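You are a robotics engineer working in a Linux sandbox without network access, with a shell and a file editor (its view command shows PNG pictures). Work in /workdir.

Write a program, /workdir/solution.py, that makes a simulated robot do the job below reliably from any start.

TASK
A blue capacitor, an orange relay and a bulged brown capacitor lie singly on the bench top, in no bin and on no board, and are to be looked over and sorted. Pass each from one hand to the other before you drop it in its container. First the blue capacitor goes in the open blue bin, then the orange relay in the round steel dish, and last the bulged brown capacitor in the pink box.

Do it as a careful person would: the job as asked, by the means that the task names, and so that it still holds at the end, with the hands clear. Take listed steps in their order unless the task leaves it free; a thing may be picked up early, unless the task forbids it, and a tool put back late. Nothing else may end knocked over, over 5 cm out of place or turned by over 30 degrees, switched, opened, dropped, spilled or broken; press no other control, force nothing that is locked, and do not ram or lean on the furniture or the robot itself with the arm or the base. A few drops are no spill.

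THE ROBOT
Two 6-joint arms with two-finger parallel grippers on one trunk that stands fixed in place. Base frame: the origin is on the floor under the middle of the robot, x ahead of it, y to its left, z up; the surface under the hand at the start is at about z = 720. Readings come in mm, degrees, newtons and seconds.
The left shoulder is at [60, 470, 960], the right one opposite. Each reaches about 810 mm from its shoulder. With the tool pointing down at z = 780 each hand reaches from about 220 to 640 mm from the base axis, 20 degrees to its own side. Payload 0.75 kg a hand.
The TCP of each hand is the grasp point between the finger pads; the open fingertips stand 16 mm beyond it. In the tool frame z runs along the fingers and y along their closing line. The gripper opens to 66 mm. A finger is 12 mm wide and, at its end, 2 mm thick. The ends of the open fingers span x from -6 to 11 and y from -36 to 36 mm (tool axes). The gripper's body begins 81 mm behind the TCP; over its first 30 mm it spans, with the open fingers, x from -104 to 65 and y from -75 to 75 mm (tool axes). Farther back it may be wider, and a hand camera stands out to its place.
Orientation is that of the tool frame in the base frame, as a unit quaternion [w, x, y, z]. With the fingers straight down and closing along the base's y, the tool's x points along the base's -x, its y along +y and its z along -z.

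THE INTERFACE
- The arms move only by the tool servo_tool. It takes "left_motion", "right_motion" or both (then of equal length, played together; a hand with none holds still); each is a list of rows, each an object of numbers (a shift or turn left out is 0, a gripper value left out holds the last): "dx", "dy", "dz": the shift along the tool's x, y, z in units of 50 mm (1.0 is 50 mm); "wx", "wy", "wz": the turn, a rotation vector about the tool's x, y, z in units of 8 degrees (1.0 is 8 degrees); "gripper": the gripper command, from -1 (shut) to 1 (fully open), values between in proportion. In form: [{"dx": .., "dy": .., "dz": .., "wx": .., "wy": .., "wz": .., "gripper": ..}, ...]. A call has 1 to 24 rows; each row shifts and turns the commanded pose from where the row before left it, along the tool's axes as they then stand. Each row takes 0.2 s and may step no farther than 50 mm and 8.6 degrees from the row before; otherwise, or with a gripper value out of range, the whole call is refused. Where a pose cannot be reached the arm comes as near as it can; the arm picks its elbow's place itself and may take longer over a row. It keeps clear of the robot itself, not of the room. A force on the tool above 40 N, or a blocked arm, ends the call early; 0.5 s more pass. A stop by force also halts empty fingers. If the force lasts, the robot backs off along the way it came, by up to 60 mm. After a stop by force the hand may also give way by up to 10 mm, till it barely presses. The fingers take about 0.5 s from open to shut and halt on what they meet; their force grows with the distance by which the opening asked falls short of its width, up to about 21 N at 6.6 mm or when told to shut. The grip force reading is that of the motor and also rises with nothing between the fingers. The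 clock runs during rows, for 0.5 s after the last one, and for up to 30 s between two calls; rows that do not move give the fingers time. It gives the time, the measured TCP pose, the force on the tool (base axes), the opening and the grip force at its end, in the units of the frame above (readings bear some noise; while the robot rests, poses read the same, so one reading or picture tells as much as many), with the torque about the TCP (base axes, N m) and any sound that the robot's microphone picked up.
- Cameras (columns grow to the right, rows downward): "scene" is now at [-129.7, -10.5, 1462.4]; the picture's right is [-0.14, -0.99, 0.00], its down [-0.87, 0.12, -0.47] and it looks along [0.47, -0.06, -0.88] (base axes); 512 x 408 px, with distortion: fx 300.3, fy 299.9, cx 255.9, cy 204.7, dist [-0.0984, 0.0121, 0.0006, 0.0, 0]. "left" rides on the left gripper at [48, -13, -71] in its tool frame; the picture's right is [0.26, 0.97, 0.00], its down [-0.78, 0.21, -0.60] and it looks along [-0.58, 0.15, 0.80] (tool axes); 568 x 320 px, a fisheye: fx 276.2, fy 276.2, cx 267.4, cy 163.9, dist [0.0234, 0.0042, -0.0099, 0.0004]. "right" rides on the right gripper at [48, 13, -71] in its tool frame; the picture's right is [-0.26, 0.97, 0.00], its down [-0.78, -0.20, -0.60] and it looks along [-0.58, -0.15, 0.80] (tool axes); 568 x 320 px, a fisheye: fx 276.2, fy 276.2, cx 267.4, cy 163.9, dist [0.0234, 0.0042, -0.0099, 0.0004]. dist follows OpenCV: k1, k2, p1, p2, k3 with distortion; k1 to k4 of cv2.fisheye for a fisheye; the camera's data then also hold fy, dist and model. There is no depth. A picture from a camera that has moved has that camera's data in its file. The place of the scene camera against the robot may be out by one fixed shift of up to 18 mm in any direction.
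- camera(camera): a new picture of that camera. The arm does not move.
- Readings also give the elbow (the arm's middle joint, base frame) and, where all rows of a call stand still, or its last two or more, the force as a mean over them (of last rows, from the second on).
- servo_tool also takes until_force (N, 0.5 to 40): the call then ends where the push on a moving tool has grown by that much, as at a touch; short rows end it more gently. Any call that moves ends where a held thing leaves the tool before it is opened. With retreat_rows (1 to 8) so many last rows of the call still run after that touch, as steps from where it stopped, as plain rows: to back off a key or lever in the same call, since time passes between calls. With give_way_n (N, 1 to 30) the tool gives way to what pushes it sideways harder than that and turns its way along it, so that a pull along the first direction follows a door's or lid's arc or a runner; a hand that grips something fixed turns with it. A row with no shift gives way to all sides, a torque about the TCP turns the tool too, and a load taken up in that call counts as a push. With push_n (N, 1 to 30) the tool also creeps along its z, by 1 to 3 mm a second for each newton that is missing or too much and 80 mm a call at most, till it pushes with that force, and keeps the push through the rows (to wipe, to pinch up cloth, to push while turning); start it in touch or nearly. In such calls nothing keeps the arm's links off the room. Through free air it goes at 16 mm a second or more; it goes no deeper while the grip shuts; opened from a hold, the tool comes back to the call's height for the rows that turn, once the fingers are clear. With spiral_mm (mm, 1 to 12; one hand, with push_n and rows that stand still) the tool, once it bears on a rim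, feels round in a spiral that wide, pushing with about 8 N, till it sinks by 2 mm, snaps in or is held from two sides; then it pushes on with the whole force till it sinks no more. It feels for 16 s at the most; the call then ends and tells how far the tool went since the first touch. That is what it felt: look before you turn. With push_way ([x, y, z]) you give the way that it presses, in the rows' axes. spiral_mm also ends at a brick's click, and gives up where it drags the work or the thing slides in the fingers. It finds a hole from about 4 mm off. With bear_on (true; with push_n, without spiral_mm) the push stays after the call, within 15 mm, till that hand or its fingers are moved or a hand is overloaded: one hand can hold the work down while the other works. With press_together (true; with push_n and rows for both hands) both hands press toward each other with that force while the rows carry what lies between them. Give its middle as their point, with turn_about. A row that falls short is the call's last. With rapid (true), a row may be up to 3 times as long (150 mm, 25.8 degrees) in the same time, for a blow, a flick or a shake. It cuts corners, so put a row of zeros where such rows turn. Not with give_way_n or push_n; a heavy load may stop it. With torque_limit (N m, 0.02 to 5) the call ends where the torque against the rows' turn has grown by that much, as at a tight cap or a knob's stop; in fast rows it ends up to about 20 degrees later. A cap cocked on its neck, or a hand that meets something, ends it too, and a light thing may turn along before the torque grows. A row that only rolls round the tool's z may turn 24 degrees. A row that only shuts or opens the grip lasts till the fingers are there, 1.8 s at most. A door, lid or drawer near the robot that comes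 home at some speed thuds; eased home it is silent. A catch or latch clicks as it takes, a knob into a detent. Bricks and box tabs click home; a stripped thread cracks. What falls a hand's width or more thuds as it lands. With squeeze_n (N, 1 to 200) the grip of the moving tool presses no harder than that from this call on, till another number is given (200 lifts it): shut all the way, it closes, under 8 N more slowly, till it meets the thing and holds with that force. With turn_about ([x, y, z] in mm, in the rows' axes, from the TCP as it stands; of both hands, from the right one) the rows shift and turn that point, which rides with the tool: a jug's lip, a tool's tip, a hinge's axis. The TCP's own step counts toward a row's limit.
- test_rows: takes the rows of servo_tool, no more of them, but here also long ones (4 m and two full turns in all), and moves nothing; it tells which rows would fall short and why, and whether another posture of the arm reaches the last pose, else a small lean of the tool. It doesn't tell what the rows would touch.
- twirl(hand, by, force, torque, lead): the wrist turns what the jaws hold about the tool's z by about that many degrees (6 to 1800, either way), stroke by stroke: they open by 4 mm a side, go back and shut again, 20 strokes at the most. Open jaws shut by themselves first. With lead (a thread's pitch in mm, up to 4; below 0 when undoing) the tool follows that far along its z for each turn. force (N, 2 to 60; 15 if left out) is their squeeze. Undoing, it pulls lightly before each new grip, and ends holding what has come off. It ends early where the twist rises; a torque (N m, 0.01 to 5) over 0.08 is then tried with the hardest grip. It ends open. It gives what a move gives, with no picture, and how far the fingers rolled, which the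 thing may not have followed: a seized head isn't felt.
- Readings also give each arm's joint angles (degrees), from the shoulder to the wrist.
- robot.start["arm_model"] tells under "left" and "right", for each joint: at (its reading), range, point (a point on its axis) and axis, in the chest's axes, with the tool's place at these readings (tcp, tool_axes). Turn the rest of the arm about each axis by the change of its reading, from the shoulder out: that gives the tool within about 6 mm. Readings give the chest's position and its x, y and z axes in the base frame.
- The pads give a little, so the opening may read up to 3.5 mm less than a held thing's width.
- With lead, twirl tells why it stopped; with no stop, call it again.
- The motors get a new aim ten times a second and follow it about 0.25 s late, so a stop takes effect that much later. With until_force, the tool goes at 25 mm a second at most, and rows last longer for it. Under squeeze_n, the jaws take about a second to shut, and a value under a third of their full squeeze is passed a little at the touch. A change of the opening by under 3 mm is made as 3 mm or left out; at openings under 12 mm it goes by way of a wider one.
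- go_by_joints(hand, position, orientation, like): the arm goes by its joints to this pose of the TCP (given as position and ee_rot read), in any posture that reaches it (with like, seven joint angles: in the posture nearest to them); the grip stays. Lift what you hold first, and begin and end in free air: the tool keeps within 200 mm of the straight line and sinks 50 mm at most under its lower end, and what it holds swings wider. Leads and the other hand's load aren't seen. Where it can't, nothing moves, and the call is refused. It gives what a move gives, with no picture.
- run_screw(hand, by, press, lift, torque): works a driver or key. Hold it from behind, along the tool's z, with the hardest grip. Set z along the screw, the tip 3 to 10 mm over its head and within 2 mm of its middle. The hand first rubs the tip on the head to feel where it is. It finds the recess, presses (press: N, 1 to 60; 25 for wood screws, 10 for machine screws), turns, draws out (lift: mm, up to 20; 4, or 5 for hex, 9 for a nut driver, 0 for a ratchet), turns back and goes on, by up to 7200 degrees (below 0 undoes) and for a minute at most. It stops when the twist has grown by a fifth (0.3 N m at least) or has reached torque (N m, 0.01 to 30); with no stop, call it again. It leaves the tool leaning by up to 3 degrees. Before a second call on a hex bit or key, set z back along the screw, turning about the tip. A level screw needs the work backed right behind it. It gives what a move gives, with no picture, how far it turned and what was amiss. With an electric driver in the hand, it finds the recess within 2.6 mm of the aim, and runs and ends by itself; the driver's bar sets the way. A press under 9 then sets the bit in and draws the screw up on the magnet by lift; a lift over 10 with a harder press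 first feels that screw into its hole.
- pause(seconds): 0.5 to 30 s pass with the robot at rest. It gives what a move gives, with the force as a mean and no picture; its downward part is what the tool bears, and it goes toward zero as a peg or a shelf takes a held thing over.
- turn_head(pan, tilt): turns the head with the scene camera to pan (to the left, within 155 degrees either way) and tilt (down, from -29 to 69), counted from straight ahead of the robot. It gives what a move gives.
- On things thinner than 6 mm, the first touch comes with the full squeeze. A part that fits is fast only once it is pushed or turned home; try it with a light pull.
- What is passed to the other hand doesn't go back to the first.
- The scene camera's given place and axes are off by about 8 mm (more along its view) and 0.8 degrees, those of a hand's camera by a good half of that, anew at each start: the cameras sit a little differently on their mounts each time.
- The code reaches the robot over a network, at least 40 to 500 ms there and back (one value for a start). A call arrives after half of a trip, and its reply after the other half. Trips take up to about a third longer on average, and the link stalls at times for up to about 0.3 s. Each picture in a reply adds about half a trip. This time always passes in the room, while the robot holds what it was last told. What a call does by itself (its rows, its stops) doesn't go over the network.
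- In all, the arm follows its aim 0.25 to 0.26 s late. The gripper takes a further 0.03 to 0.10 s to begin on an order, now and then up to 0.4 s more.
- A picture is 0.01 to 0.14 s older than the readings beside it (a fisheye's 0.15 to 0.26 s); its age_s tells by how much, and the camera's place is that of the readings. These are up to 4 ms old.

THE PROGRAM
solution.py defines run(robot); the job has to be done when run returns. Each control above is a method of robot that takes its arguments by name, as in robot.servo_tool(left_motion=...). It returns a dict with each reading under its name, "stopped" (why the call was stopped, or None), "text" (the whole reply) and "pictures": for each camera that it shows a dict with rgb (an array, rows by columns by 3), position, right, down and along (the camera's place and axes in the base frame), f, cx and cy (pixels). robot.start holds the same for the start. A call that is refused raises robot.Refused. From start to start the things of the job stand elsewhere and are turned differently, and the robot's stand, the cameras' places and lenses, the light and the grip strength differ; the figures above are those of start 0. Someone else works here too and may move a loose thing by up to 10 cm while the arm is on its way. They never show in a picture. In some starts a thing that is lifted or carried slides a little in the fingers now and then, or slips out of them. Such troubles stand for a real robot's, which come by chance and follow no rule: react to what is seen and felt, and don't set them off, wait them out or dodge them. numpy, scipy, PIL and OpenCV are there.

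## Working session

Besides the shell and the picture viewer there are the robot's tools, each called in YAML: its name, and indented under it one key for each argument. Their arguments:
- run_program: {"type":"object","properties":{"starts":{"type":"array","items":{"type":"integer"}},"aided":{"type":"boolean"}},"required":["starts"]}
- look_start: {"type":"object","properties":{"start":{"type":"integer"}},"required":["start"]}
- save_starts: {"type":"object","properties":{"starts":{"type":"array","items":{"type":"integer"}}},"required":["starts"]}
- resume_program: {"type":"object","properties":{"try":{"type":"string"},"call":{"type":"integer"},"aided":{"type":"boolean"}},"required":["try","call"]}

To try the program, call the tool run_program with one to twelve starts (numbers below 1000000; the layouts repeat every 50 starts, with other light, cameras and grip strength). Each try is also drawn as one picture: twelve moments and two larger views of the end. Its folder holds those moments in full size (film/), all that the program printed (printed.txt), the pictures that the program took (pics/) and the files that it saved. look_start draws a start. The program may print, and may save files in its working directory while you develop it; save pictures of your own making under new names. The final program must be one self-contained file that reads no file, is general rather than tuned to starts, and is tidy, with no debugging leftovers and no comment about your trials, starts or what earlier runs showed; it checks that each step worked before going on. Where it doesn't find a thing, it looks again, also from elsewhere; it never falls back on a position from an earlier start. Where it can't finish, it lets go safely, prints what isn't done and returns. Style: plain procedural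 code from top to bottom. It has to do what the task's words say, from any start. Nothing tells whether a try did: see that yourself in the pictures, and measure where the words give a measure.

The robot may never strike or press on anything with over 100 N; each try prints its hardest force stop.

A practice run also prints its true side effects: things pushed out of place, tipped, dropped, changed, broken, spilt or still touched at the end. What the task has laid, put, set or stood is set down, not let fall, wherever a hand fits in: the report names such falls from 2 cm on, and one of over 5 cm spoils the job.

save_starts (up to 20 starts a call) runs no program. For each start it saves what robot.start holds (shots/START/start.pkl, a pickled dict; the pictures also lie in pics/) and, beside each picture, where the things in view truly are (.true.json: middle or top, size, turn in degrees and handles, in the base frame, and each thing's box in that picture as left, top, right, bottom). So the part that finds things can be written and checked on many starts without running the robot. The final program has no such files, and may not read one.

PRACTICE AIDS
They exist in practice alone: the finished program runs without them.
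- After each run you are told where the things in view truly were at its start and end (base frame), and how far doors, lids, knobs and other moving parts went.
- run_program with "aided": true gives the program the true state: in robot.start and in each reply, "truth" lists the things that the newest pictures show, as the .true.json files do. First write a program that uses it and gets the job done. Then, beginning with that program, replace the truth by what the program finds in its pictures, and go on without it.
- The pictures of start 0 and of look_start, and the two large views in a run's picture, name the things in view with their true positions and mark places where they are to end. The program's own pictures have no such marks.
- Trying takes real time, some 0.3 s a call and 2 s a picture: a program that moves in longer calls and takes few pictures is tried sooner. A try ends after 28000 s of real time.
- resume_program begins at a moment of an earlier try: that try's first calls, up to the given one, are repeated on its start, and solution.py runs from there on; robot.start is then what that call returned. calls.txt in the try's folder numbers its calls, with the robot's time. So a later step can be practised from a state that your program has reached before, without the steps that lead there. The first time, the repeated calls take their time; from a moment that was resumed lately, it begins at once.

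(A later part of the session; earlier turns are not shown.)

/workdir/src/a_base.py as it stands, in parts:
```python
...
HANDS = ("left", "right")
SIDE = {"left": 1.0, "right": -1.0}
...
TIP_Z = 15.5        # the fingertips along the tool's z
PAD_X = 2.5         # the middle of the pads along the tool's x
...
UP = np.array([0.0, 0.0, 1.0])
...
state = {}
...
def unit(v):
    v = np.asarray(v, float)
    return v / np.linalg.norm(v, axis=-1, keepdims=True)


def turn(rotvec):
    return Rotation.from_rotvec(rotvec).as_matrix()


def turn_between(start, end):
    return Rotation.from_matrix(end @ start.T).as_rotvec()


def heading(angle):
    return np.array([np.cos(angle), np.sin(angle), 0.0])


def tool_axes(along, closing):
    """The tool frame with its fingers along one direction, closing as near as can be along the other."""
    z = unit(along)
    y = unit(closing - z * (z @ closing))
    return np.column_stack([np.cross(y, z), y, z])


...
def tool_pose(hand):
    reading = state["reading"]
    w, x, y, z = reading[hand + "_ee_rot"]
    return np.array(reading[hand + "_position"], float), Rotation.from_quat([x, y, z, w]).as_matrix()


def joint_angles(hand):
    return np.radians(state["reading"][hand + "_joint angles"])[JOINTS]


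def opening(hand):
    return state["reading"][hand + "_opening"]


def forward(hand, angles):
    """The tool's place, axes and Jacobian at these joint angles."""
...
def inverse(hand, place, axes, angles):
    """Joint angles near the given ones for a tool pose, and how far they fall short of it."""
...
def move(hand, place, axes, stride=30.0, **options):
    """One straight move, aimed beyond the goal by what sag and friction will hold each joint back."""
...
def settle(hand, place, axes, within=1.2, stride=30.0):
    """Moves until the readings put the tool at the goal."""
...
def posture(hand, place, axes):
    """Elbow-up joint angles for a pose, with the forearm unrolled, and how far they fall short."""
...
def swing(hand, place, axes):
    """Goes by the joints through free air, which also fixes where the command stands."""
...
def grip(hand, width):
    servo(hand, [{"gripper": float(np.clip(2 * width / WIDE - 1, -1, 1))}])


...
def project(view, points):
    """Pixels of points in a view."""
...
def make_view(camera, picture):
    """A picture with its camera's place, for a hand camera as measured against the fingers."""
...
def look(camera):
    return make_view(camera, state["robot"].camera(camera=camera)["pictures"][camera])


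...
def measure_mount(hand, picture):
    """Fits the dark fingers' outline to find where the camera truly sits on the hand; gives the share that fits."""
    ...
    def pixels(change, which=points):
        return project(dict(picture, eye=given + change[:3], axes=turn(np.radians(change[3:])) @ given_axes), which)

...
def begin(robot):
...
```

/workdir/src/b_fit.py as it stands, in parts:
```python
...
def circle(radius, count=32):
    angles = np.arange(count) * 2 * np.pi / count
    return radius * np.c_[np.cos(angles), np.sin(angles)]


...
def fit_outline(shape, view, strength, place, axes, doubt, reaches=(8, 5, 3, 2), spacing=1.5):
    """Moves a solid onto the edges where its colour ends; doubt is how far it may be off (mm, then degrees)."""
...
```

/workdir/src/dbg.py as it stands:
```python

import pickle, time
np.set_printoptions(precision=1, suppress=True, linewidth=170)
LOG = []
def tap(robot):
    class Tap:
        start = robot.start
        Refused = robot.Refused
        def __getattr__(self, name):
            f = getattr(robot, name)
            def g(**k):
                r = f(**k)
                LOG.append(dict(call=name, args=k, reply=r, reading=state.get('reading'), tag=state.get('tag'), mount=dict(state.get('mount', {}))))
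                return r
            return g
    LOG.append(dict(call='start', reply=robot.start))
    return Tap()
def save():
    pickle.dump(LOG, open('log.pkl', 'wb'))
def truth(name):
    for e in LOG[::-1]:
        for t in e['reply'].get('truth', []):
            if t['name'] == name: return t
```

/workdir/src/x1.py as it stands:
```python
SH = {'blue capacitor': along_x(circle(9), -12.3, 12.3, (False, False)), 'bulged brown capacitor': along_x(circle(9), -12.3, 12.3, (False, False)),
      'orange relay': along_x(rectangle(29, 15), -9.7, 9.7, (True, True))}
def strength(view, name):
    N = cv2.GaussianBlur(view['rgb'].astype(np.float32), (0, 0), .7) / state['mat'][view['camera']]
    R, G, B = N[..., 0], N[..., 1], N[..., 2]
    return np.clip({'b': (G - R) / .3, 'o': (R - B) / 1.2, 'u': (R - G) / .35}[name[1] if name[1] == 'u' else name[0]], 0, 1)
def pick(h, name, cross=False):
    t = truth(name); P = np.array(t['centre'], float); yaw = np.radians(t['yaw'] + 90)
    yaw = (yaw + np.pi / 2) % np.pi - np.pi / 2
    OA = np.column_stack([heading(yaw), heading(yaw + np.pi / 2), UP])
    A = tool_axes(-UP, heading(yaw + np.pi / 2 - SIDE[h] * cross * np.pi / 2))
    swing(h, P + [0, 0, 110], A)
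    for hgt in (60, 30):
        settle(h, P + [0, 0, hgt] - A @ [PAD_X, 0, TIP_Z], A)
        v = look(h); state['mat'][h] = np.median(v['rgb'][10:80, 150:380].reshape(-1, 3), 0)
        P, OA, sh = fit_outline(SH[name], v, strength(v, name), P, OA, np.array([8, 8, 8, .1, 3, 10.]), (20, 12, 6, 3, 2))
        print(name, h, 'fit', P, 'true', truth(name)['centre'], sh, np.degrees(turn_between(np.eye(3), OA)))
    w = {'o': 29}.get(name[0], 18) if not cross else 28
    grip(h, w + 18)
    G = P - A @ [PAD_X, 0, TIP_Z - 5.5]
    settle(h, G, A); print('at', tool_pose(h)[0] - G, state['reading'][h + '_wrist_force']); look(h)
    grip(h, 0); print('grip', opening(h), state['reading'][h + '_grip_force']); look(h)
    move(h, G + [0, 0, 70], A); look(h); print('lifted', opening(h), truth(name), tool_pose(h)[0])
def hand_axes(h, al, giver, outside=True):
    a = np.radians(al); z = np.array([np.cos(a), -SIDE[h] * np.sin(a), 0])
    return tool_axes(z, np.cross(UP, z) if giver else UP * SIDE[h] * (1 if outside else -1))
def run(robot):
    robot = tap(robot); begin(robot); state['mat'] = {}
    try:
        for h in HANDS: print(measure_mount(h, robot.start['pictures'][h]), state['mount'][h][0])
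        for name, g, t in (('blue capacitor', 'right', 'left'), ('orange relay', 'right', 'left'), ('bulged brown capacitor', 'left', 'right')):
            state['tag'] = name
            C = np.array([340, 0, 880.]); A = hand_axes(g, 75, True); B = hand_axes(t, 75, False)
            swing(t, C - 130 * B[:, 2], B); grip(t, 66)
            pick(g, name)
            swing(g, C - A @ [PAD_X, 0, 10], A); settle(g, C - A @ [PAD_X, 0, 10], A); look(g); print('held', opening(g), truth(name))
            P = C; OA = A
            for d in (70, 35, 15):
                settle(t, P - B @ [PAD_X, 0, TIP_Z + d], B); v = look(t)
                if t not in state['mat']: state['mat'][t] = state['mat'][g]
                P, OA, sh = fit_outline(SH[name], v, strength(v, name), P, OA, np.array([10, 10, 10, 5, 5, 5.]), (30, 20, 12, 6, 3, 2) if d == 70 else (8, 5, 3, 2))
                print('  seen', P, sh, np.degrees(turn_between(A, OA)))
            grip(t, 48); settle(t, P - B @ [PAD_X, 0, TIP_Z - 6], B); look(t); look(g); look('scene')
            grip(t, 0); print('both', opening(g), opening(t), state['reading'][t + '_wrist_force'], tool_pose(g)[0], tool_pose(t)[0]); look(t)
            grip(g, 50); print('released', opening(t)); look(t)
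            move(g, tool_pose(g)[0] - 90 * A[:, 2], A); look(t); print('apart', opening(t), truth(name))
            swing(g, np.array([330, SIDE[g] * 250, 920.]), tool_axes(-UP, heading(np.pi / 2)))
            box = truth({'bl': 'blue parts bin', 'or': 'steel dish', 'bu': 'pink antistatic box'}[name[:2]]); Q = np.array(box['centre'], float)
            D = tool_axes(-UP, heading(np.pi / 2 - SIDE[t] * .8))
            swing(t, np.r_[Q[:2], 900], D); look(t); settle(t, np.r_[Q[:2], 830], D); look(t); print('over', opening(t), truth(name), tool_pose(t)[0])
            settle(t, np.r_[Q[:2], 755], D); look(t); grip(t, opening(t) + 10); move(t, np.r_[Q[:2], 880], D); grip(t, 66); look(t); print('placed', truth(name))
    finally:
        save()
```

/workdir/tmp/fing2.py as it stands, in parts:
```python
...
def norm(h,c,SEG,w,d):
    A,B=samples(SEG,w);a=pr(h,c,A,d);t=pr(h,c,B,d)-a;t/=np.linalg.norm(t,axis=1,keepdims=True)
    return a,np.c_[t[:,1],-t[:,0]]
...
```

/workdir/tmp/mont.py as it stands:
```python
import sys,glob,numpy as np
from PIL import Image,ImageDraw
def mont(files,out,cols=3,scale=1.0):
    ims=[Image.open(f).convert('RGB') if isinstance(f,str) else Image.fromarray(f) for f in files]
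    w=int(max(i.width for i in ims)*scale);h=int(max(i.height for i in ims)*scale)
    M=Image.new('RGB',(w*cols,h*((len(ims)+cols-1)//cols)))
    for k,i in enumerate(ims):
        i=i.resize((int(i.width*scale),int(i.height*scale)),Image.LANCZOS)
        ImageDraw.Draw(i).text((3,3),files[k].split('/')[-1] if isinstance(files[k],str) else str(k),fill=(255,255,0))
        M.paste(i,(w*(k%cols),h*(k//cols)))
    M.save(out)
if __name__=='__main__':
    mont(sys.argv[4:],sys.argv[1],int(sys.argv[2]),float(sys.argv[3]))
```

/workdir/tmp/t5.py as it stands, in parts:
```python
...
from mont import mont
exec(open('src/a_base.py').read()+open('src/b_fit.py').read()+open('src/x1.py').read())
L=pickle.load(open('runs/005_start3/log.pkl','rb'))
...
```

View /workdir/tmp/a.png

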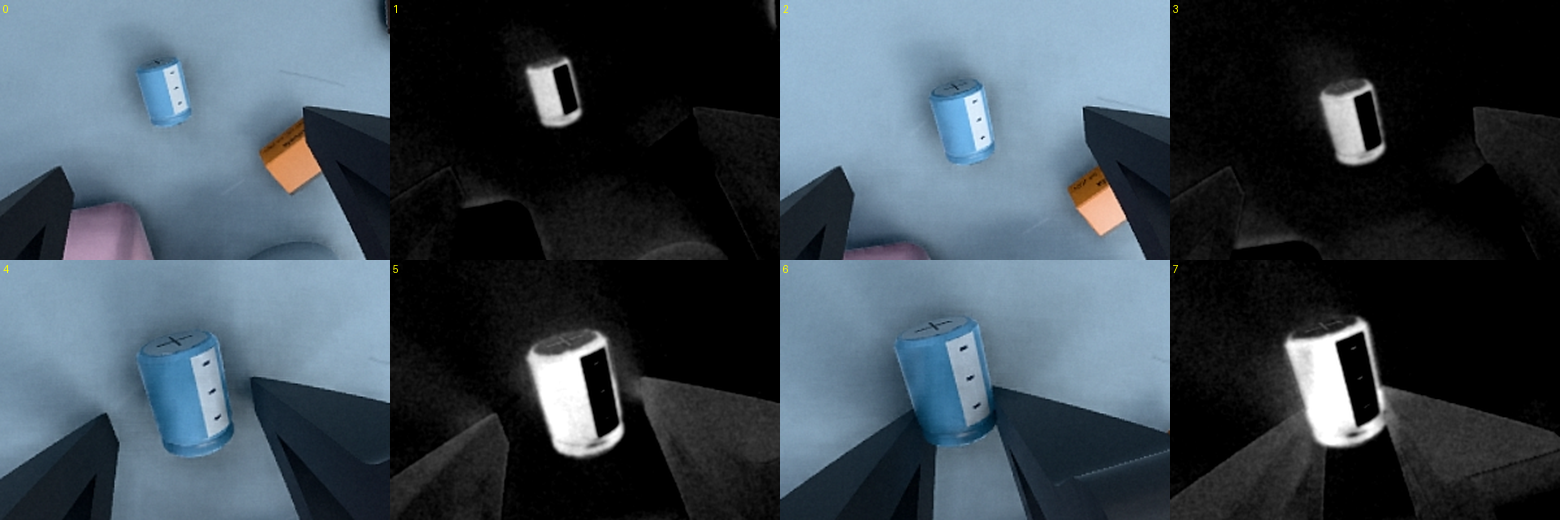

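```bash
cd /workdir; cat >> src/b_fit.py <<'E'

def fit_hull(shape, view, hull, place, axes, doubt):
    """Moves a solid until its silhouette reaches as far as a blob's in every direction; gives the misfit in pixels."""
    ways = circle(1, 36)
    extent = (hull @ ways.T).max(0)

    def posed(c):
        return place + c[:3], turn(np.radians(c[3:])) @ axes

    def misfit(c):
        p, a = posed(c)
        return (project(view, shape["corners"] @ a.T + p) @ ways.T).max(0) - extent

    change = least_squares(lambda c: np.r_[misfit(c), 3 * c / doubt], np.zeros(6), x_scale=np.array(doubt, float)).x
    return *posed(change), np.sqrt(np.mean(misfit(change) ** 2))

E
python3 - <<'E'
s=open('src/x1.py').read()
s=s.replace("def pick(","""def locate(v, name, P, OA, doubt):
    S = strength(v, name); n, lab, st, ce = cv2.connectedComponentsWithStats(cv2.morphologyEx(np.uint8(S > .45), cv2.MORPH_CLOSE, np.ones((7, 7))))
    u = project(v, P); rad = 276 * 20 / np.linalg.norm(P - v['eye'])
    ks = [k for k in range(1, n) if st[k, 4] > 60 and np.linalg.norm(ce[k] - u) < rad + 25]
    if not ks: return P, OA, -1
    k = max(ks, key=lambda k: st[k, 4]); ks = [j for j in ks if np.linalg.norm(ce[j] - ce[k]) < rad]
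    hull = cv2.convexHull(np.argwhere(np.isin(lab, ks))[:, ::-1].astype(np.int32))[:, 0].astype(float)
    P1, OA1, e = fit_hull(SH[name], v, hull, P, OA, doubt)
    P2, OA2, sh = fit_outline(SH[name], v, S, P1, OA1, doubt, (3, 2))
    print('    hull', P1, round(e, 2), 'edge', P2, round(sh, 2))
    return (P2, OA2, sh) if np.linalg.norm(P2 - P) < 25 else (P, OA, -2)
def pick(""")
s=s.replace("fit_outline(SH[name], v, strength(v, name), P, OA, np.array([8, 8, 8, .1, 3, 10.]), (20, 12, 6, 3, 2))","locate(v, name, P, OA, np.array([8, 8, 8, .1, .1, 10.])); P[2] = np.clip(P[2], 723, 735)")
s=s.replace("fit_outline(SH[name], v, strength(v, name), P, OA, np.array([10, 10, 10, 5, 5, 5.]), (30, 20, 12, 6, 3, 2) if d == 70 else (8, 5, 3, 2))","locate(v, name, P, OA, np.array([10, 10, 10, 3, 3, 3.]))")
s=s.replace("G + [0, 0, 70]","G + [0, 0, 100]").replace("truth(name), tool","truth(name)['centre'], tool").replace("truth(name))","list(truth(name).values())[1:5])")
s=s.replace("P = C; OA = A","P = C; OA = A @ np.diag([1, -1, -1])").replace("turn_between(A, OA)","turn_between(A @ np.diag([1, -1, -1]), OA)")
open('src/x1.py','w').write(s)
E
cat src/a_base.py src/b_fit.py src/dbg.py src/x1.py > solution.py
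```

```text
(no output)
```

run_program:
  starts: [3]
  aided: true

```text
start 3: the program crashed; ended at 20 s after 20 calls; force stops 0; side effects: capacitor is still touched; picture: runs/006_start3/film.png
truly, at the start (base frame, mm): blue capacitor middle [326.0, -110.0, 729.0], turned -90.0 degrees; blue parts bin middle [341.0, 186.0, 745.0], turned -110.0 degrees; orange relay middle [370.0, -56.0, 727.0], turned -60.0 degrees; steel dish middle [471.0, -65.0, 745.0], turned -6.0 degrees; bulged brown capacitor middle [306.0, 0.0, 729.0], turned -90.0 degrees; pink antistatic box middle [424.0, -191.0, 745.0], turned 178.0 degrees; parts scale tare button middle [554.0, 185.0, 739.0], slid to -0.0 (shut 0.0, open 2.0); board brush middle [560.0, 80.0, 736.0], turned 0.0 degrees; flux remover spray button middle [670.0, 85.0, 862.0], slid to -0.0 (shut 0.0, open 3.0); job card middle [590.0, -80.0, 720.0], turned -93.0 degrees; sponge middle [580.0, -260.0, 736.0]; flux remover can middle [670.0, 85.0, 785.0], turned -90.0 degrees; parts scale middle [640.0, 240.0, 729.0], turned -90.0 degrees
truly, at the end (base frame, mm): blue capacitor middle [326.0, -109.0, 826.0], turned -88.0 degrees; blue parts bin middle [341.0, 186.0, 745.0], turned -110.0 degrees; orange relay middle [370.0, -56.0, 727.0], turned -60.0 degrees; steel dish middle [471.0, -65.0, 745.0], turned -6.0 degrees; bulged brown capacitor middle [306.0, 0.0, 729.0], turned -90.0 degrees; pink antistatic box middle [424.0, -191.0, 745.0], turned 178.0 degrees; parts scale tare button middle [554.0, 185.0, 739.0], slid to -0.0 (shut 0.0, open 2.0); board brush middle [560.0, 80.0, 736.0], turned 0.0 degrees; job card middle [590.0, -80.0, 720.0], turned -93.0 degrees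; sponge middle [580.0, -260.0, 736.0]; flux remover spray button middle [670.0, 85.0, 862.0], slid to -0.0 (shut 0.0, open 3.0); flux remover can middle [670.0, 85.0, 785.0], turned -90.0 degrees; parts scale middle [640.0, 240.0, 729.0], turned -90.0 degrees; blue ink pad middle [690.0, -135.0, 726.0], turned -90.0 degrees; print button middle [750.0, -43.0, 784.0], slid to -0.0 (shut 0.0, open 3.0); label printer switch middle [750.0, 13.0, 789.0], turned to 0.0 degrees (shut 0.0, open 60.0)
truly, parts that move: parts scale tare button slides from 0 (shut) to 2 (open) mm: -0 at the start, -0 to -0 on the way, -0 at the end; flux remover spray button slides from 0 (shut) to 3 (open) mm: -0 at the start, -0 to -0 on the way, -0 at the end; print button slides from 0 (shut) to 3 (open) mm: -0 at the start, -0 to -0 on the way, -0 at the end; label printer switch turns from 0 (shut) to 60 (open) degrees: 0 at the start, 0 to 0 on the way, 0 at the end
1.0 [ 49.2  -7.5 -75.6]
1.0 [ 45.   10.4 -68.7]
    hull [ 327.7 -117.8  720.7] 0.47 edge [ 324.9 -116.7  728.5] 0.87
blue capacitor right fit [ 324.9 -116.7  728.5] true [326.0, -110.0, 729.0] 0.8709677419354839 [-0.  0. -1.]
    hull [ 328.9 -117.   721.9] 0.49 edge [ 325.2 -116.2  729.1] 0.87
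blue capacitor right fit [ 325.2 -116.2  729.1] true [326.0, -110.0, 729.0] 0.8709677419354839 [-0.  -0.  -1.5]
at [-0.8 -0.1 -0.5] [-2.6, -4.6, -7.5]
grip 16.3 33.3
lifted 16.3 [326.0, -109.0, 826.0] [ 327.6 -113.9  835.8]
Traceback (most recent call last):
  File "solution.py", line 473, in run
    swing(g, C - A @ [PAD_X, 0, 10], A); settle(g, C - A @ [PAD_X, 0, 10], A); look(g); print('held', opening(g), list(truth(name).values())[1:5])
    ~~~~~^^^^^^^^^^^^^^^^^^^^^^^^^^^^^^
  File "solution.py", line 179, in swing
    state["reading"] = state["robot"].go_by_joints(
                       ~~~~~~~~~~~~~~~~~~~~~~~~~~~^
  File "solution.py", line 414, in g
    r = f(**k)
Refused: it found no way there; nothing moved
```

```bash
cd /workdir; head -c 2600 $(ls -d runs/* | tail -1)/printed.txt | cut -c1-170
```

```text
1.0 [ 49.2  -7.5 -75.6]
1.0 [ 45.   10.4 -68.7]
    hull [ 327.7 -117.8  720.7] 0.47 edge [ 324.9 -116.7  728.5] 0.87
blue capacitor right fit [ 324.9 -116.7  728.5] true [326.0, -110.0, 729.0] 0.8709677419354839 [-0.  0. -1.]
    hull [ 328.9 -117.   721.9] 0.49 edge [ 325.2 -116.2  729.1] 0.87
blue capacitor right fit [ 325.2 -116.2  729.1] true [326.0, -110.0, 729.0] 0.8709677419354839 [-0.  -0.  -1.5]
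at [-0.8 -0.1 -0.5] [-2.6, -4.6, -7.5]
grip 16.3 33.3
lifted 16.3 [326.0, -109.0, 826.0] [ 327.6 -113.9  835.8]
Traceback (most recent call last):
  File "solution.py", line 473, in run
    swing(g, C - A @ [PAD_X, 0, 10], A); settle(g, C - A @ [PAD_X, 0, 10], A); look(g); print('held', opening(g), list(truth(name).values())[1:5])
    ~~~~~^^^^^^^^^^^^^^^^^^^^^^^^^^^^^^
  File "solution.py", line 179, in swing
    state["reading"] = state["robot"].go_by_joints(
                       ~~~~~~~~~~~~~~~~~~~~~~~~~~~^
  File "solution.py", line 414, in g
    r = f(**k)
Refused: it found no way there; nothing moved
```

```bash
cd /workdir; python3 - <<'E'
s=open('src/x1.py').read()
s=s[:s.index('def hand_axes')]+'''
def hand_axes(h, al, be, giver, outside=True):
    a, b = np.radians([al, be]); z = np.array([np.cos(a) * np.cos(b), -SIDE[h] * np.sin(a) * np.cos(b), -np.sin(b)]); n = unit([np.sin(b), 0, np.cos(a) * np.cos(b)])
    return tool_axes(z, np.cross(n, z) if giver else n * SIDE[h] * (1 if outside else -1))
def jt(h): print('   joints', h, np.degrees(joint_angles(h)), state['reading']['stopped'], state['reading']['t'])
def run(robot):
    robot = tap(robot); begin(robot); state['mat'] = {}
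    try:
        for h in HANDS: measure_mount(h, robot.start['pictures'][h])
        for name, g, t, al, be, out in (('blue capacitor', 'right', 'left', 90, 20, False), ('orange relay', 'right', 'left', 90, 10, False), ('bulged brown capacitor', 'left', 'right', 75, 0, True)):
            state['tag'] = name
            C = np.array([350, 0, 890.]); A = hand_axes(g, al, be, True); B = hand_axes(t, al, be, False, out)
            move(t, np.array([350, SIDE[t] * 200, 920.]), tool_axes(-UP, heading(np.pi / 2 - SIDE[t] * (np.pi / 2 if out else -np.pi / 2 * 0 + np.pi * .9)))); jt(t)
            move(t, C - 130 * B[:, 2], B); grip(t, 66); jt(t)
            pick(g, name)
            move(g, C - A @ [PAD_X, 0, 10], A); jt(g); settle(g, C - A @ [PAD_X, 0, 10], A); look(g); print('held', opening(g), list(truth(name).values())[1:5])
            P = C; OA = A @ np.diag([1, -1, -1])
            for d in (70, 35, 15):
                settle(t, P - B @ [PAD_X, 0, TIP_Z + d], B); v = look(t)
                if t not in state['mat']: state['mat'][t] = state['mat'][g]
                P, OA, sh = locate(v, name, P, OA, np.array([10, 10, 10, 3, 3, 3.]))
                print('  seen', P, sh, np.degrees(turn_between(A @ np.diag([1, -1, -1]), OA)))
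            grip(t, 48); settle(t, P - B @ [PAD_X, 0, TIP_Z - 6], B); look(t); look(g); look('scene'); jt(t)
            grip(t, 0); print('both', opening(g), opening(t), state['reading'][t + '_wrist_force'], tool_pose(g)[0], tool_pose(t)[0]); look(t)
            grip(g, 50); print('released', opening(t)); look(t)
            move(g, tool_pose(g)[0] - 90 * A[:, 2], A); look(t); print('apart', opening(t), list(truth(name).values())[1:5])
            move(g, np.array([330, SIDE[g] * 250, 920.]), tool_axes(-UP, heading(np.pi / 2))); jt(g); grip(g, 66)
            box = truth({'bl': 'blue parts bin', 'or': 'steel dish', 'bu': 'pink antistatic box'}[name[:2]]); Q = np.array(box['centre'], float)
            D = tool_axes(turn(turn_between(np.eye(3), np.eye(3))) @ -UP, np.cross(UP, np.cross(B[:, 1], UP)) if not out else heading(np.pi / 2 - SIDE[t] * 2.3))
            move(t, np.r_[Q[:2], 900], D); jt(t); look(t); settle(t, np.r_[Q[:2], 830], D); look(t); print('over', opening(t), truth(name)['centre'], tool_pose(t)[0])
            settle(t, np.r_[Q[:2], 755], D); look(t); grip(t, opening(t) + 10); move(t, np.r_[Q[:2], 880], D); grip(t, 66); look(t); print('placed', list(truth(name).values())[1:5])
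    finally:
        save()
'''
open('src/x1.py','w').write(s)
E
cat > tmp/t6.py <<'E'
import sys,pickle; 
exec(open('src/a_base.py').read()+open('src/b_fit.py').read()+open('src/x1.py').read()); np.set_printoptions(precision=0,suppress=True,linewidth=170)
class R: pass
R.start=pickle.load(open(f'shots/3/start.pkl','rb')); begin(R)
def path(h,q,p1,A1):
    p0,A0,_=forward(h,q);sp=turn_between(A0,A1);Q=[]
    for s in np.linspace(0,1,30): q,e=inverse(h,p0+s*(p1-p0),turn(s*sp)@A0,q);Q.append(np.r_[np.degrees(q),e])
    return np.array(Q)
C=np.array([350,0,890.])
for al,be,out in((90,20,False),(90,10,False),(90,20,True),(75,0,True),(100,15,False)):
    h='left'
    for gv in (True,False):
        A=hand_axes(h,al,be,gv,out)
        z=A[:,2];ax=np.cross(z,-UP);D=turn(unit(ax)*np.arccos(-z[2]))@A
        q,e=posture(h,np.array([330,100,850.]),D);Q=path(h,q,C,A)
        print(al,be,out,'giver' if gv else 'taker','x',np.round(A[:,0]*10),'start',Q[0],'end',Q[-1],'min|pitch|',abs(Q[:,4]).min().round())
E
python3 tmp/t6.py
```

```text
90 20 False giver x [-10.   0.  -0.] start [54. 29. 90.  0. 61. 54.  0.] end [ 44.  32. 107. 112.  47. -50.   0.] min|pitch| 32.0
90 20 False taker x [-0. -3.  9.] start [ 54.  29.  90.   0.  61. 144.   0.] end [ 44.  32. 107. 112.  47.  40.   0.] min|pitch| 32.0
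90 10 False giver x [-10.   0.  -0.] start [54. 29. 90.  0. 61. 54.  0.] end [ 43.  36. 109. 122.  58. -60.   0.] min|pitch| 32.0
90 10 False taker x [-0. -2. 10.] start [ 54.  29.  90.   0.  61. 144.   0.] end [ 43.  36. 109. 122.  58.  30.   0.] min|pitch| 32.0
90 20 True giver x [-10.   0.  -0.] start [54. 29. 90.  0. 61. 54.  0.] end [ 44.  32. 107. 112.  47. -50.   0.] min|pitch| 32.0
90 20 True taker x [ 0.  3. -9.] start [ 54.  29.  90.  -0.  61. -36.   0.] end [  44.   32.  107.  112.   46. -140.    0.] min|pitch| 32.0
75 0 True giver x [ -0.   0. -10.] start [ 54.  29.  90.  -0.  61. -21.   0.] end [  49.   38.  115.  152.   66. -168.    0.] min|pitch| 18.0
75 0 True taker x [10.  3. -0.] start [  54.   29.   90.   -0.   61. -111.    0.] end [  49.   38.  115.  152.   66. -175.  290.] min|pitch| 18.0
100 15 False giver x [-8.  0.  5.] start [54. 29. 90.  0. 61. 78.  0.] end [ 41.  37. 101. 103.  58. -13.   0.] min|pitch| 41.0
100 15 False taker x [ 5. -3.  8.] start [ 54.  29.  90.   0.  61. 168.   0.] end [ 41.  37. 101. 103.  58.  77.   0.] min|pitch| 41.0
```

```bash
cd /workdir; python3 - <<'E'
s=open('src/x1.py').read()
s=s.replace("90, 10, False), ('bulged brown capacitor', 'left', 'right', 75, 0, True)","90, 10, True), ('bulged brown capacitor', 'left', 'right', 90, 5, False)")
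s=s.replace("tool_axes(-UP, heading(np.pi / 2 - SIDE[t] * (np.pi / 2 if out else -np.pi / 2 * 0 + np.pi * .9)))","lowered(B)")
s=s.replace("D = tool_axes(turn(turn_between(np.eye(3), np.eye(3))) @ -UP, np.cross(UP, np.cross(B[:, 1], UP)) if not out else heading(np.pi / 2 - SIDE[t] * 2.3))","D = lowered(B)")
s=s.replace("def jt(h)","def lowered(A): return turn(unit(np.cross(A[:, 2], -UP)) * np.arccos(-A[2, 2])) @ A\ndef jt(h)")
s=s.replace("            pick(g, name)\n","            pick(g, name); move(g, np.array([340, SIDE[g] * 60, 860.]), lowered(A))\n")
s=s.replace("        swing(h, P + [0, 0, 110], A)","        move(h, P + [0, 0, 110], A)").replace("    swing(h, P + [0, 0, 110], A)","    move(h, P + [0, 0, 110], A)")
s=s.replace("grip(t, 66); look(t); print('placed'","grip(t, 66); look(t); move(t, np.array([330, SIDE[t] * 250, 920.]), tool_axes(-UP, heading(np.pi / 2))); print('placed'")
s=s.replace("        for h in HANDS: measure_mount(h, robot.start['pictures'][h])","        for h in HANDS: measure_mount(h, robot.start['pictures'][h]); swing(h, np.array([330, SIDE[h] * 250, 920.]), tool_axes(-UP, heading(np.pi / 2)))")
open('src/x1.py','w').write(s)
E
cat src/a_base.py src/b_fit.py src/dbg.py src/x1.py > solution.py
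```

```text
(no output)
```

run_program:
  starts: [3]
  aided: true

```text
start 3: the program ran to its end; ended at 4303 s after 4757 calls; force stops 1, the hardest at 40 N; side effects: relay on the floor; picture: runs/007_start3/film.png
truly, at the start (base frame, mm): blue capacitor middle [326.0, -110.0, 729.0], turned -90.0 degrees; blue parts bin middle [341.0, 186.0, 745.0], turned -110.0 degrees; orange relay middle [370.0, -56.0, 727.0], turned -60.0 degrees; steel dish middle [471.0, -65.0, 745.0], turned -6.0 degrees; bulged brown capacitor middle [306.0, 0.0, 729.0], turned -90.0 degrees; pink antistatic box middle [424.0, -191.0, 745.0], turned 178.0 degrees; parts scale tare button middle [554.0, 185.0, 739.0], slid to -0.0 (shut 0.0, open 2.0); board brush middle [560.0, 80.0, 736.0], turned 0.0 degrees; flux remover spray button middle [670.0, 85.0, 862.0], slid to -0.0 (shut 0.0, open 3.0); job card middle [590.0, -80.0, 720.0], turned -93.0 degrees; sponge middle [580.0, -260.0, 736.0]; flux remover can middle [670.0, 85.0, 785.0], turned -90.0 degrees; parts scale middle [640.0, 240.0, 729.0], turned -90.0 degrees
truly, at the end (base frame, mm): blue capacitor middle [343.0, 154.0, 733.0], turned -90.0 degrees; blue parts bin middle [341.0, 186.0, 745.0], turned -110.0 degrees; steel dish middle [476.0, -84.0, 745.0], turned -3.0 degrees; bulged brown capacitor middle [306.0, 0.0, 729.0], turned -90.0 degrees; pink antistatic box middle [424.0, -191.0, 745.0], turned 178.0 degrees; sponge middle [580.0, -260.0, 736.0]; job card middle [590.0, -80.0, 720.0], turned -93.0 degrees; blue ink pad middle [690.0, -135.0, 726.0], turned -90.0 degrees; board brush middle [560.0, 80.0, 736.0], turned 0.0 degrees; blue wiping cloth middle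 [482.0, -642.0, 801.0], its own corners [[360.0, -516.0, 801.0], [355.0, -755.0, 802.0], [597.0, -762.0, 801.0], [601.0, -523.0, 801.0]], 100% lying open; tub lid middle [750.0, -260.0, 776.0], turned -90.0 degrees
truly, parts that move: parts scale tare button slides from 0 (shut) to 2 (open) mm: -0 at the start, -0 to -0 on the way, -0 at the end; flux remover spray button slides from 0 (shut) to 3 (open) mm: -0 at the start, -0 to -0 on the way, -0 at the end; green start button slides from 0 (shut) to 3 (open) mm: -0 at the start, -0 to -0 on the way, -0 at the end; label printer switch turns from 0 (shut) to 60 (open) degrees: 0 at the start, 0 to 0 on the way, 0 at the end; print button slides from 0 (shut) to 3 (open) mm: -0 at the start, -0 to -0 on the way, -0 at the end
69.7 -63.6 727.6] true [370.0, -56.0, 727.0] 0.7738095238095238 [-0.  -0.  28.4]
    hull [371.3 -63.1 723.9] 0.64 edge [370.1 -63.2 726.8] 0.77
orange relay right fit [370.1 -63.2 726.8] true [370.0, -56.0, 727.0] 0.7738095238095238 [-0.  -0.  28.4]
at [-2.1 -0.4 -0.7] [7.5, 13.3, -0.1]
grip 27.8 32.7
lifted 27.8 [374.0, -57.0, 820.0] [375.1 -61.9 830.3]
   joints right [ 42.   34.1 109.5 120.2  57.6 -60.1] None 113.4
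held 27.8 [[348.0, 3.0, 886.0], [29.0, 15.0, 24.0], -84.0, 90]
    hull [343.5  -1.5 883.9] 0.37 edge [343.2  12.8 884.3] 1.0
  seen [343.2  12.8 884.3] 1.0 [-15.5  -1.3   0.5]
    hull [344.1  -1.8 886.2] 0.87 edge [343.   12.7 884.1] 0.77
  seen [343.   12.7 884.1] 0.765625 [-0.8 -1.3  0.6]
    hull [344.1  -0.3 886.2] 0.72 edge [344.6   2.  885.4] 0.7
  seen [344.6   2.  885.4] 0.703125 [-0.8 -1.3  1. ]
   joints left [  42.8   34.6  111.9  122.5   58.3 -151.4] None 132.3
both 27.8 23.5 [9.1, -8.1, -4.3] [351.5  -7.6 893.9] [344.1  13.4 885.6]
released 23.5
apart 23.5 [[347.0, 5.0, 888.0], [29.0, 15.0, 24.0], -83.0, 90]
   joints right [ 39.    4.1 113.    0.3  63.7  39.3] None 141.8
   joints left [ 49.7  61.9  18.8  12.1  84.4 -40.4] None 146.5
over 23.3 [424.0, -74.0, 782.0] [422.  -72.8 789.6]
placed [[-936.0, -105.0, 7.0], [29.0, 15.0, 24.0], -105.0, 90]
   joints right [ 42.9  11.7 101.8  -0.1  66.1 132.7] None 4204.9
   joints right [ 25.9  29.3 126.3 112.   74.6  21.6] None 4208.7
bulged brown capacitor left fit [306.   0. 729.] true [306.0, 0.0, 729.0] -1 [ 0.  0. -0.]
bulged brown capacitor left fit [306.   0. 729.] true [306.0, 0.0, 729.0] -1 [ 0.  0. -0.]
at [-763.6  522.3 -142. ] [-7.1, -0.4, -4.0]
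grip 0.0 26.0
lifted 0.0 [306.0, 0.0, 729.0] [-457.6  523.9  601.3]
   joints left [-175.4   70.5  100.2  175.6   48.5  -60.3] None 4252.6
held 0.0 [[306.0, 0.0, 729.0], [18.0, 18.0, 28.0], -90.0, 90]
  seen [350.   0. 890.] -1 [0. 0. 0.]
    hull [283.6 129.6 823.8] 8.29 edge [283.  129.1 821.4] 0.16
  seen [350.   0. 890.] -2 [0. 0. 0.]
  seen [350.   0. 890.] -1 [0. 0. 0.]
   joints right [ 41.9  38.1 110.1 124.9  64.9  25.8] None 4272.0
both 0.0 0.0 [4.4, 4.2, -8.4] [-458.5  522.8  603.4] [350.1 -10.5 887.8]
released 0.0
apart 0.0 [[306.0, 0.0, 729.0], [18.0, 18.0, 28.0], -90.0, 90]
   joints left [-175.4   70.4  100.2  175.7   48.6  -60.4] None 4279.9
   joints right [ 37.7  23.6  87.1  -0.2  68.7 128.4] None 4284.0
over 0.0 [306.0, 0.0, 729.0] [ 422.9 -190.1  831.7]
placed [[306.0, 0.0, 729.0], [18.0, 18.0, 28.0], -90.0, 90]
```

```bash
cd /workdir; head -n 58 $(ls -d runs/* | tail -1)/printed.txt | cut -c1-170
```

```text
   joints left [ 42.9  11.9 101.6   0.   66.2 132.8] None 7.0
   joints left [ 28.9  15.6 124.2  98.3  56.1  42.9] None 10.4
    hull [ 327.4 -117.6  721.1] 0.37 edge [ 324.3 -116.4  728.9] 0.89
blue capacitor right fit [ 324.3 -116.4  728.9] true [326.0, -110.0, 729.0] 0.8870967741935484 [-0.  -0.  -1.7]
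    hull [ 328.1 -117.2  722.3] 0.45 edge [ 324.7 -116.4  728.6] 0.87
blue capacitor right fit [ 324.7 -116.4  728.6] true [326.0, -110.0, 729.0] 0.8709677419354839 [-0.  -0.  -1.9]
at [ 0.7 -0.4  0.1] [-9.3, -11.2, 4.5]
grip 16.3 32.8
lifted 16.3 [327.0, -109.0, 825.0] [ 328.4 -114.4  833.2]
   joints right [ 42.9  30.2 108.2 110.3  47.5 -49.4] None 32.4
held 16.3 [[351.0, -2.0, 887.0], [18.0, 18.0, 28.0], -88.0, 90]
    hull [343.1 -12.7 876.6] 0.65 edge [343.7  -7.1 880.9] 0.75
  seen [343.7  -7.1 880.9] 0.75 [-0.  -0.2 -0. ]
    hull [342.6 -10.5 876.5] 0.74 edge [342.8  -6.2 880.3] 0.6
  seen [342.8  -6.2 880.3] 0.5967741935483871 [ 0.  -0.8  0.5]
    hull [343.3 -13.8 870.1] 3.32 edge [344.3 -11.4 873. ] 0.39
  seen [344.3 -11.4 873. ] 0.3870967741935484 [ 0.5 -7.8  1.2]
   joints left [ 44.8  33.5 107.7 114.3  47.5  37.3] None 51.5
both 16.3 27.1 [0.7, -2.2, -2.2] [351.1 -10.1 888.7] [345.2  -2.5 876.9]
released 27.1
apart 27.1 [[349.0, -2.0, 884.0], [18.0, 18.0, 28.0], -88.0, 90]
   joints right [ 39.6   4.2 113.3   0.   62.6  39.8] None 59.7
   joints left [ 45.2  15.8 102.3   0.8  62.9 134.6] None 64.1
over 27.1 [343.0, 187.0, 830.0] [341.6 187.1 831.6]
placed [[343.0, 154.0, 733.0], [18.0, 18.0, 28.0], -90.0, 90]
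   joints left [ 42.6  12.2 101.6   0.   66.5 -47.3] None 85.1
   joints left [  26.7   24.1  126.4  108.6   67.7 -152.1] None 88.7
    hull [371.9 -63.5 721.6] 0.81 edge [369.7 -63.6 727.6] 0.77
orange relay right fit [369.7 -63.6 727.6] true [370.0, -56.0, 727.0] 0.7738095238095238 [-0.  -0.  28.4]
    hull [371.3 -63.1 723.9] 0.64 edge [370.1 -63.2 726.8] 0.77
orange relay right fit [370.1 -63.2 726.8] true [370.0, -56.0, 727.0] 0.7738095238095238 [-0.  -0.  28.4]
at [-2.1 -0.4 -0.7] [7.5, 13.3, -0.1]
grip 27.8 32.7
lifted 27.8 [374.0, -57.0, 820.0] [375.1 -61.9 830.3]
   joints right [ 42.   34.1 109.5 120.2  57.6 -60.1] None 113.4
held 27.8 [[348.0, 3.0, 886.0], [29.0, 15.0, 24.0], -84.0, 90]
    hull [343.5  -1.5 883.9] 0.37 edge [343.2  12.8 884.3] 1.0
  seen [343.2  12.8 884.3] 1.0 [-15.5  -1.3   0.5]
    hull [344.1  -1.8 886.2] 0.87 edge [343.   12.7 884.1] 0.77
  seen [343.   12.7 884.1] 0.765625 [-0.8 -1.3  0.6]
    hull [344.1  -0.3 886.2] 0.72 edge [344.6   2.  885.4] 0.7
  seen [344.6   2.  885.4] 0.703125 [-0.8 -1.3  1. ]
   joints left [  42.8   34.6  111.9  122.5   58.3 -151.4] None 132.3
both 27.8 23.5 [9.1, -8.1, -4.3] [351.5  -7.6 893.9] [344.1  13.4 885.6]
released 23.5
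apart 23.5 [[347.0, 5.0, 888.0], [29.0, 15.0, 24.0], -83.0, 90]
   joints right [ 39.    4.1 113.    0.3  63.7  39.3] None 141.8
   joints left [ 49.7  61.9  18.8  12.1  84.4 -40.4] None 146.5
over 23.3 [424.0, -74.0, 782.0] [422.  -72.8 789.6]
placed [[-936.0, -105.0, 7.0], [29.0, 15.0, 24.0], -105.0, 90]
   joints right [ 42.9  11.7 101.8  -0.1  66.1 132.7] None 4204.9
   joints right [ 25.9  29.3 126.3 112.   74.6  21.6] None 4208.7
bulged brown capacitor left fit [306.   0. 729.] true [306.0, 0.0, 729.0] -1 [ 0.  0. -0.]
bulged brown capacitor left fit [306.   0. 729.] true [306.0, 0.0, 729.0] -1 [ 0.  0. -0.]
at [-763.6  522.3 -142. ] [-7.1, -0.4, -4.0]
grip 0.0 26.0
lifted 0.0 [306.0, 0.0, 729.0] [-457.6  523.9  601.3]
   joints left [-175.4   70.5  100.2  175.6   48.5  -60.3] None 4252.6
```

```bash
cd /workdir; cat > tmp/t7.py <<'E'
import sys,pickle; sys.path.insert(0,'tmp')
from mont import mont
L=pickle.load(open('runs/007_start3/log.pkl','rb'))
L=[e for i,e in enumerate(L) if i<200];pickle.dump(L,open('runs/007_start3/log.pkl','wb'))
P={}
for e in L:
    if e['call']=='camera':
        for h,c in e['reply']['pictures'].items(): P.setdefault(e['tag'],[]).append(c['rgb'][:320])
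b=P['blue capacitor'];o=P['orange relay']
mont([b[i] for i in (6,7,8,9,10,11)]+[o[i] for i in (6,8,9,10,14,15)],'tmp/a.png',3,.95)
E
python3 tmp/t7.py
```

```text
(no output)
```

View /workdir/tmp/a.png

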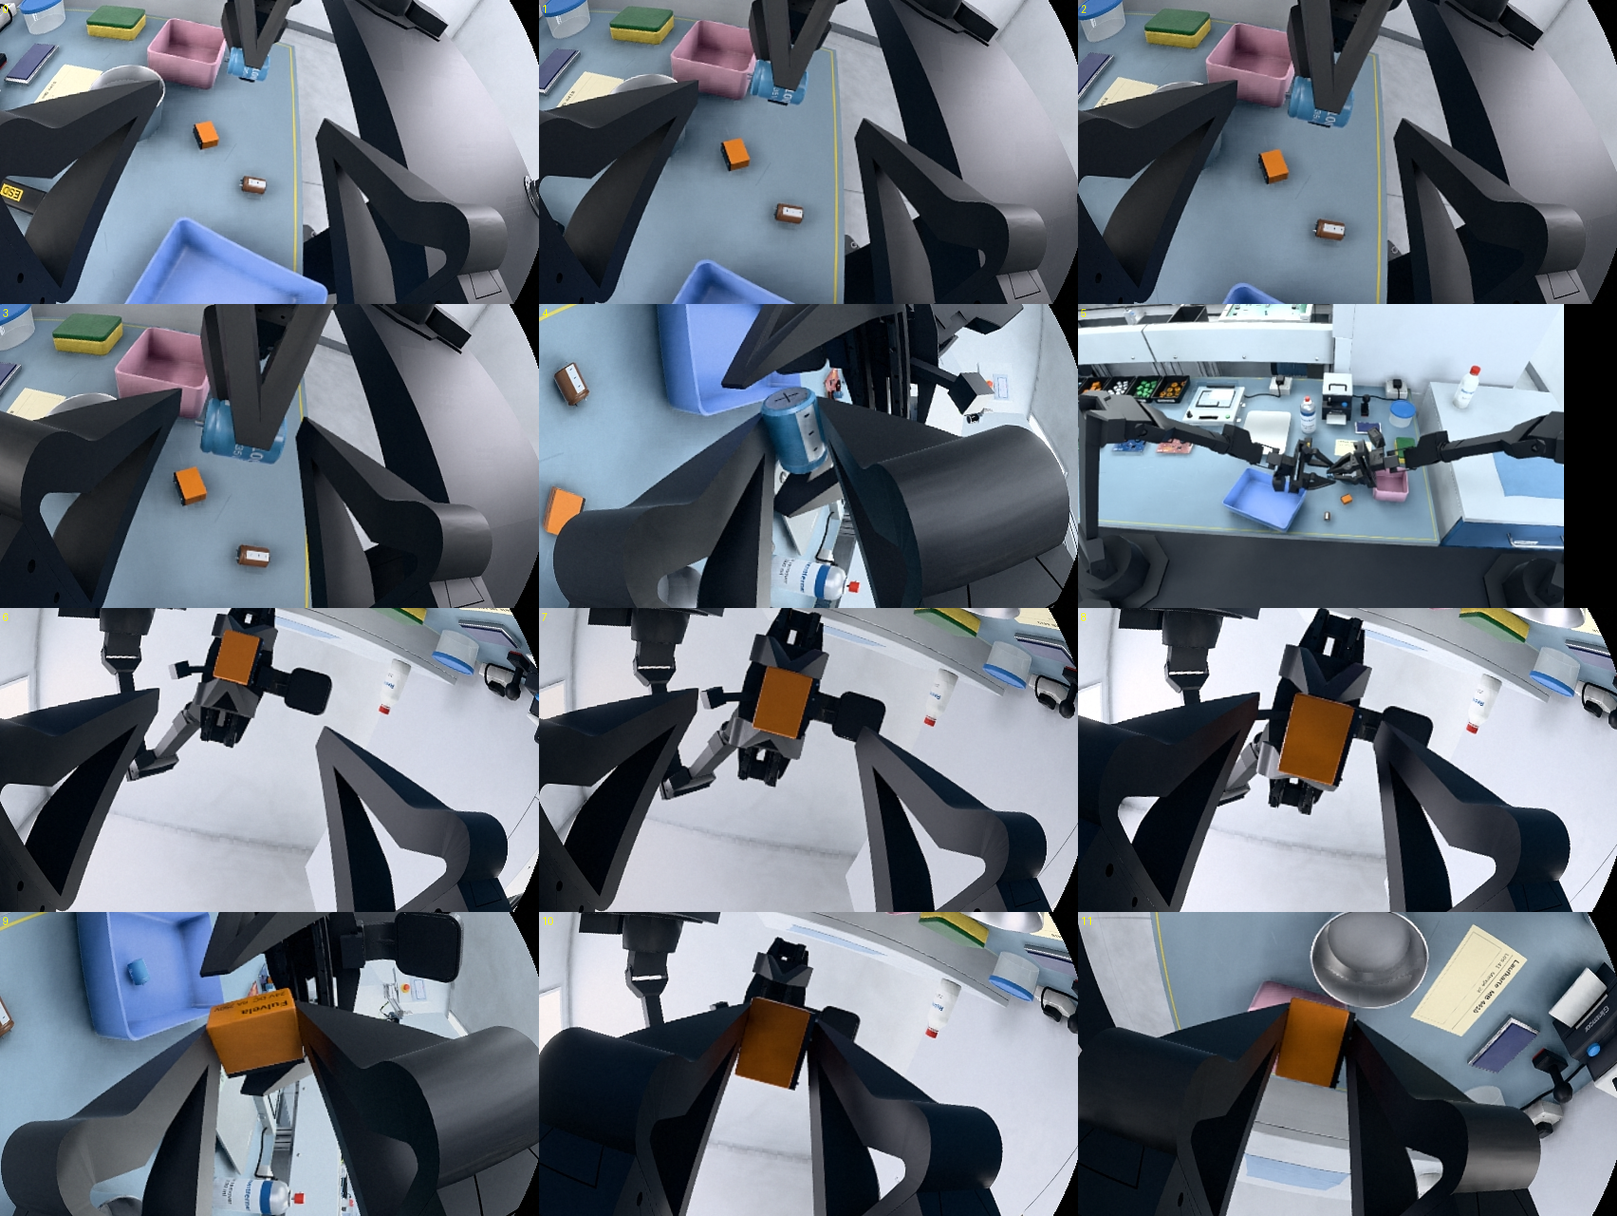

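```bash
cd /workdir; cat > tmp/t8.py <<'E'
import sys,pickle; sys.path.insert(0,'tmp')
exec(open('src/a_base.py').read()); np.set_printoptions(precision=1,suppress=True,linewidth=170)
from mont import mont
class R: pass
L=pickle.load(open('runs/007_start3/log.pkl','rb'));R.start=L[0]['reply'];begin(R)
V=[]
for e in L:
    if e['call']=='camera' and e['tag']=='blue capacitor':
        state['mount']=e['mount'];state['reading']=e['reading']
        for h,c in e['reply']['pictures'].items(): V.append(make_view(h,c))
ims=[]
for v in (V[6],V[11],make_view('scene',pickle.load(open('shots/8/start.pkl','rb'))['pictures']['scene'])):
    im=cv2.resize(np.uint8(255*(v['rgb']/255.)**.6),None,fx=1,fy=1)
    for (x,z),col in (((180,833),(255,0,0)),((200,760),(0,255,0)),((220,720),(0,0,255)),((160,880),(255,255,0))):
        P=np.array([[x,y,z] for y in np.linspace(-500,500,41)])
        for u in project(v,P):
            if 0<=u[0]<568 and 0<=u[1]<408: cv2.circle(im,(int(u[0]),int(u[1])),1,col,-1)
    ims.append(im); print(v['eye'])
mont(ims,'tmp/a.png',3,1)
E
python3 tmp/t8.py
```

```text
[355.5 136.1 987.1]
[-123.2    3.7 1467.6]
[-130.1   12.3 1462.3]
```

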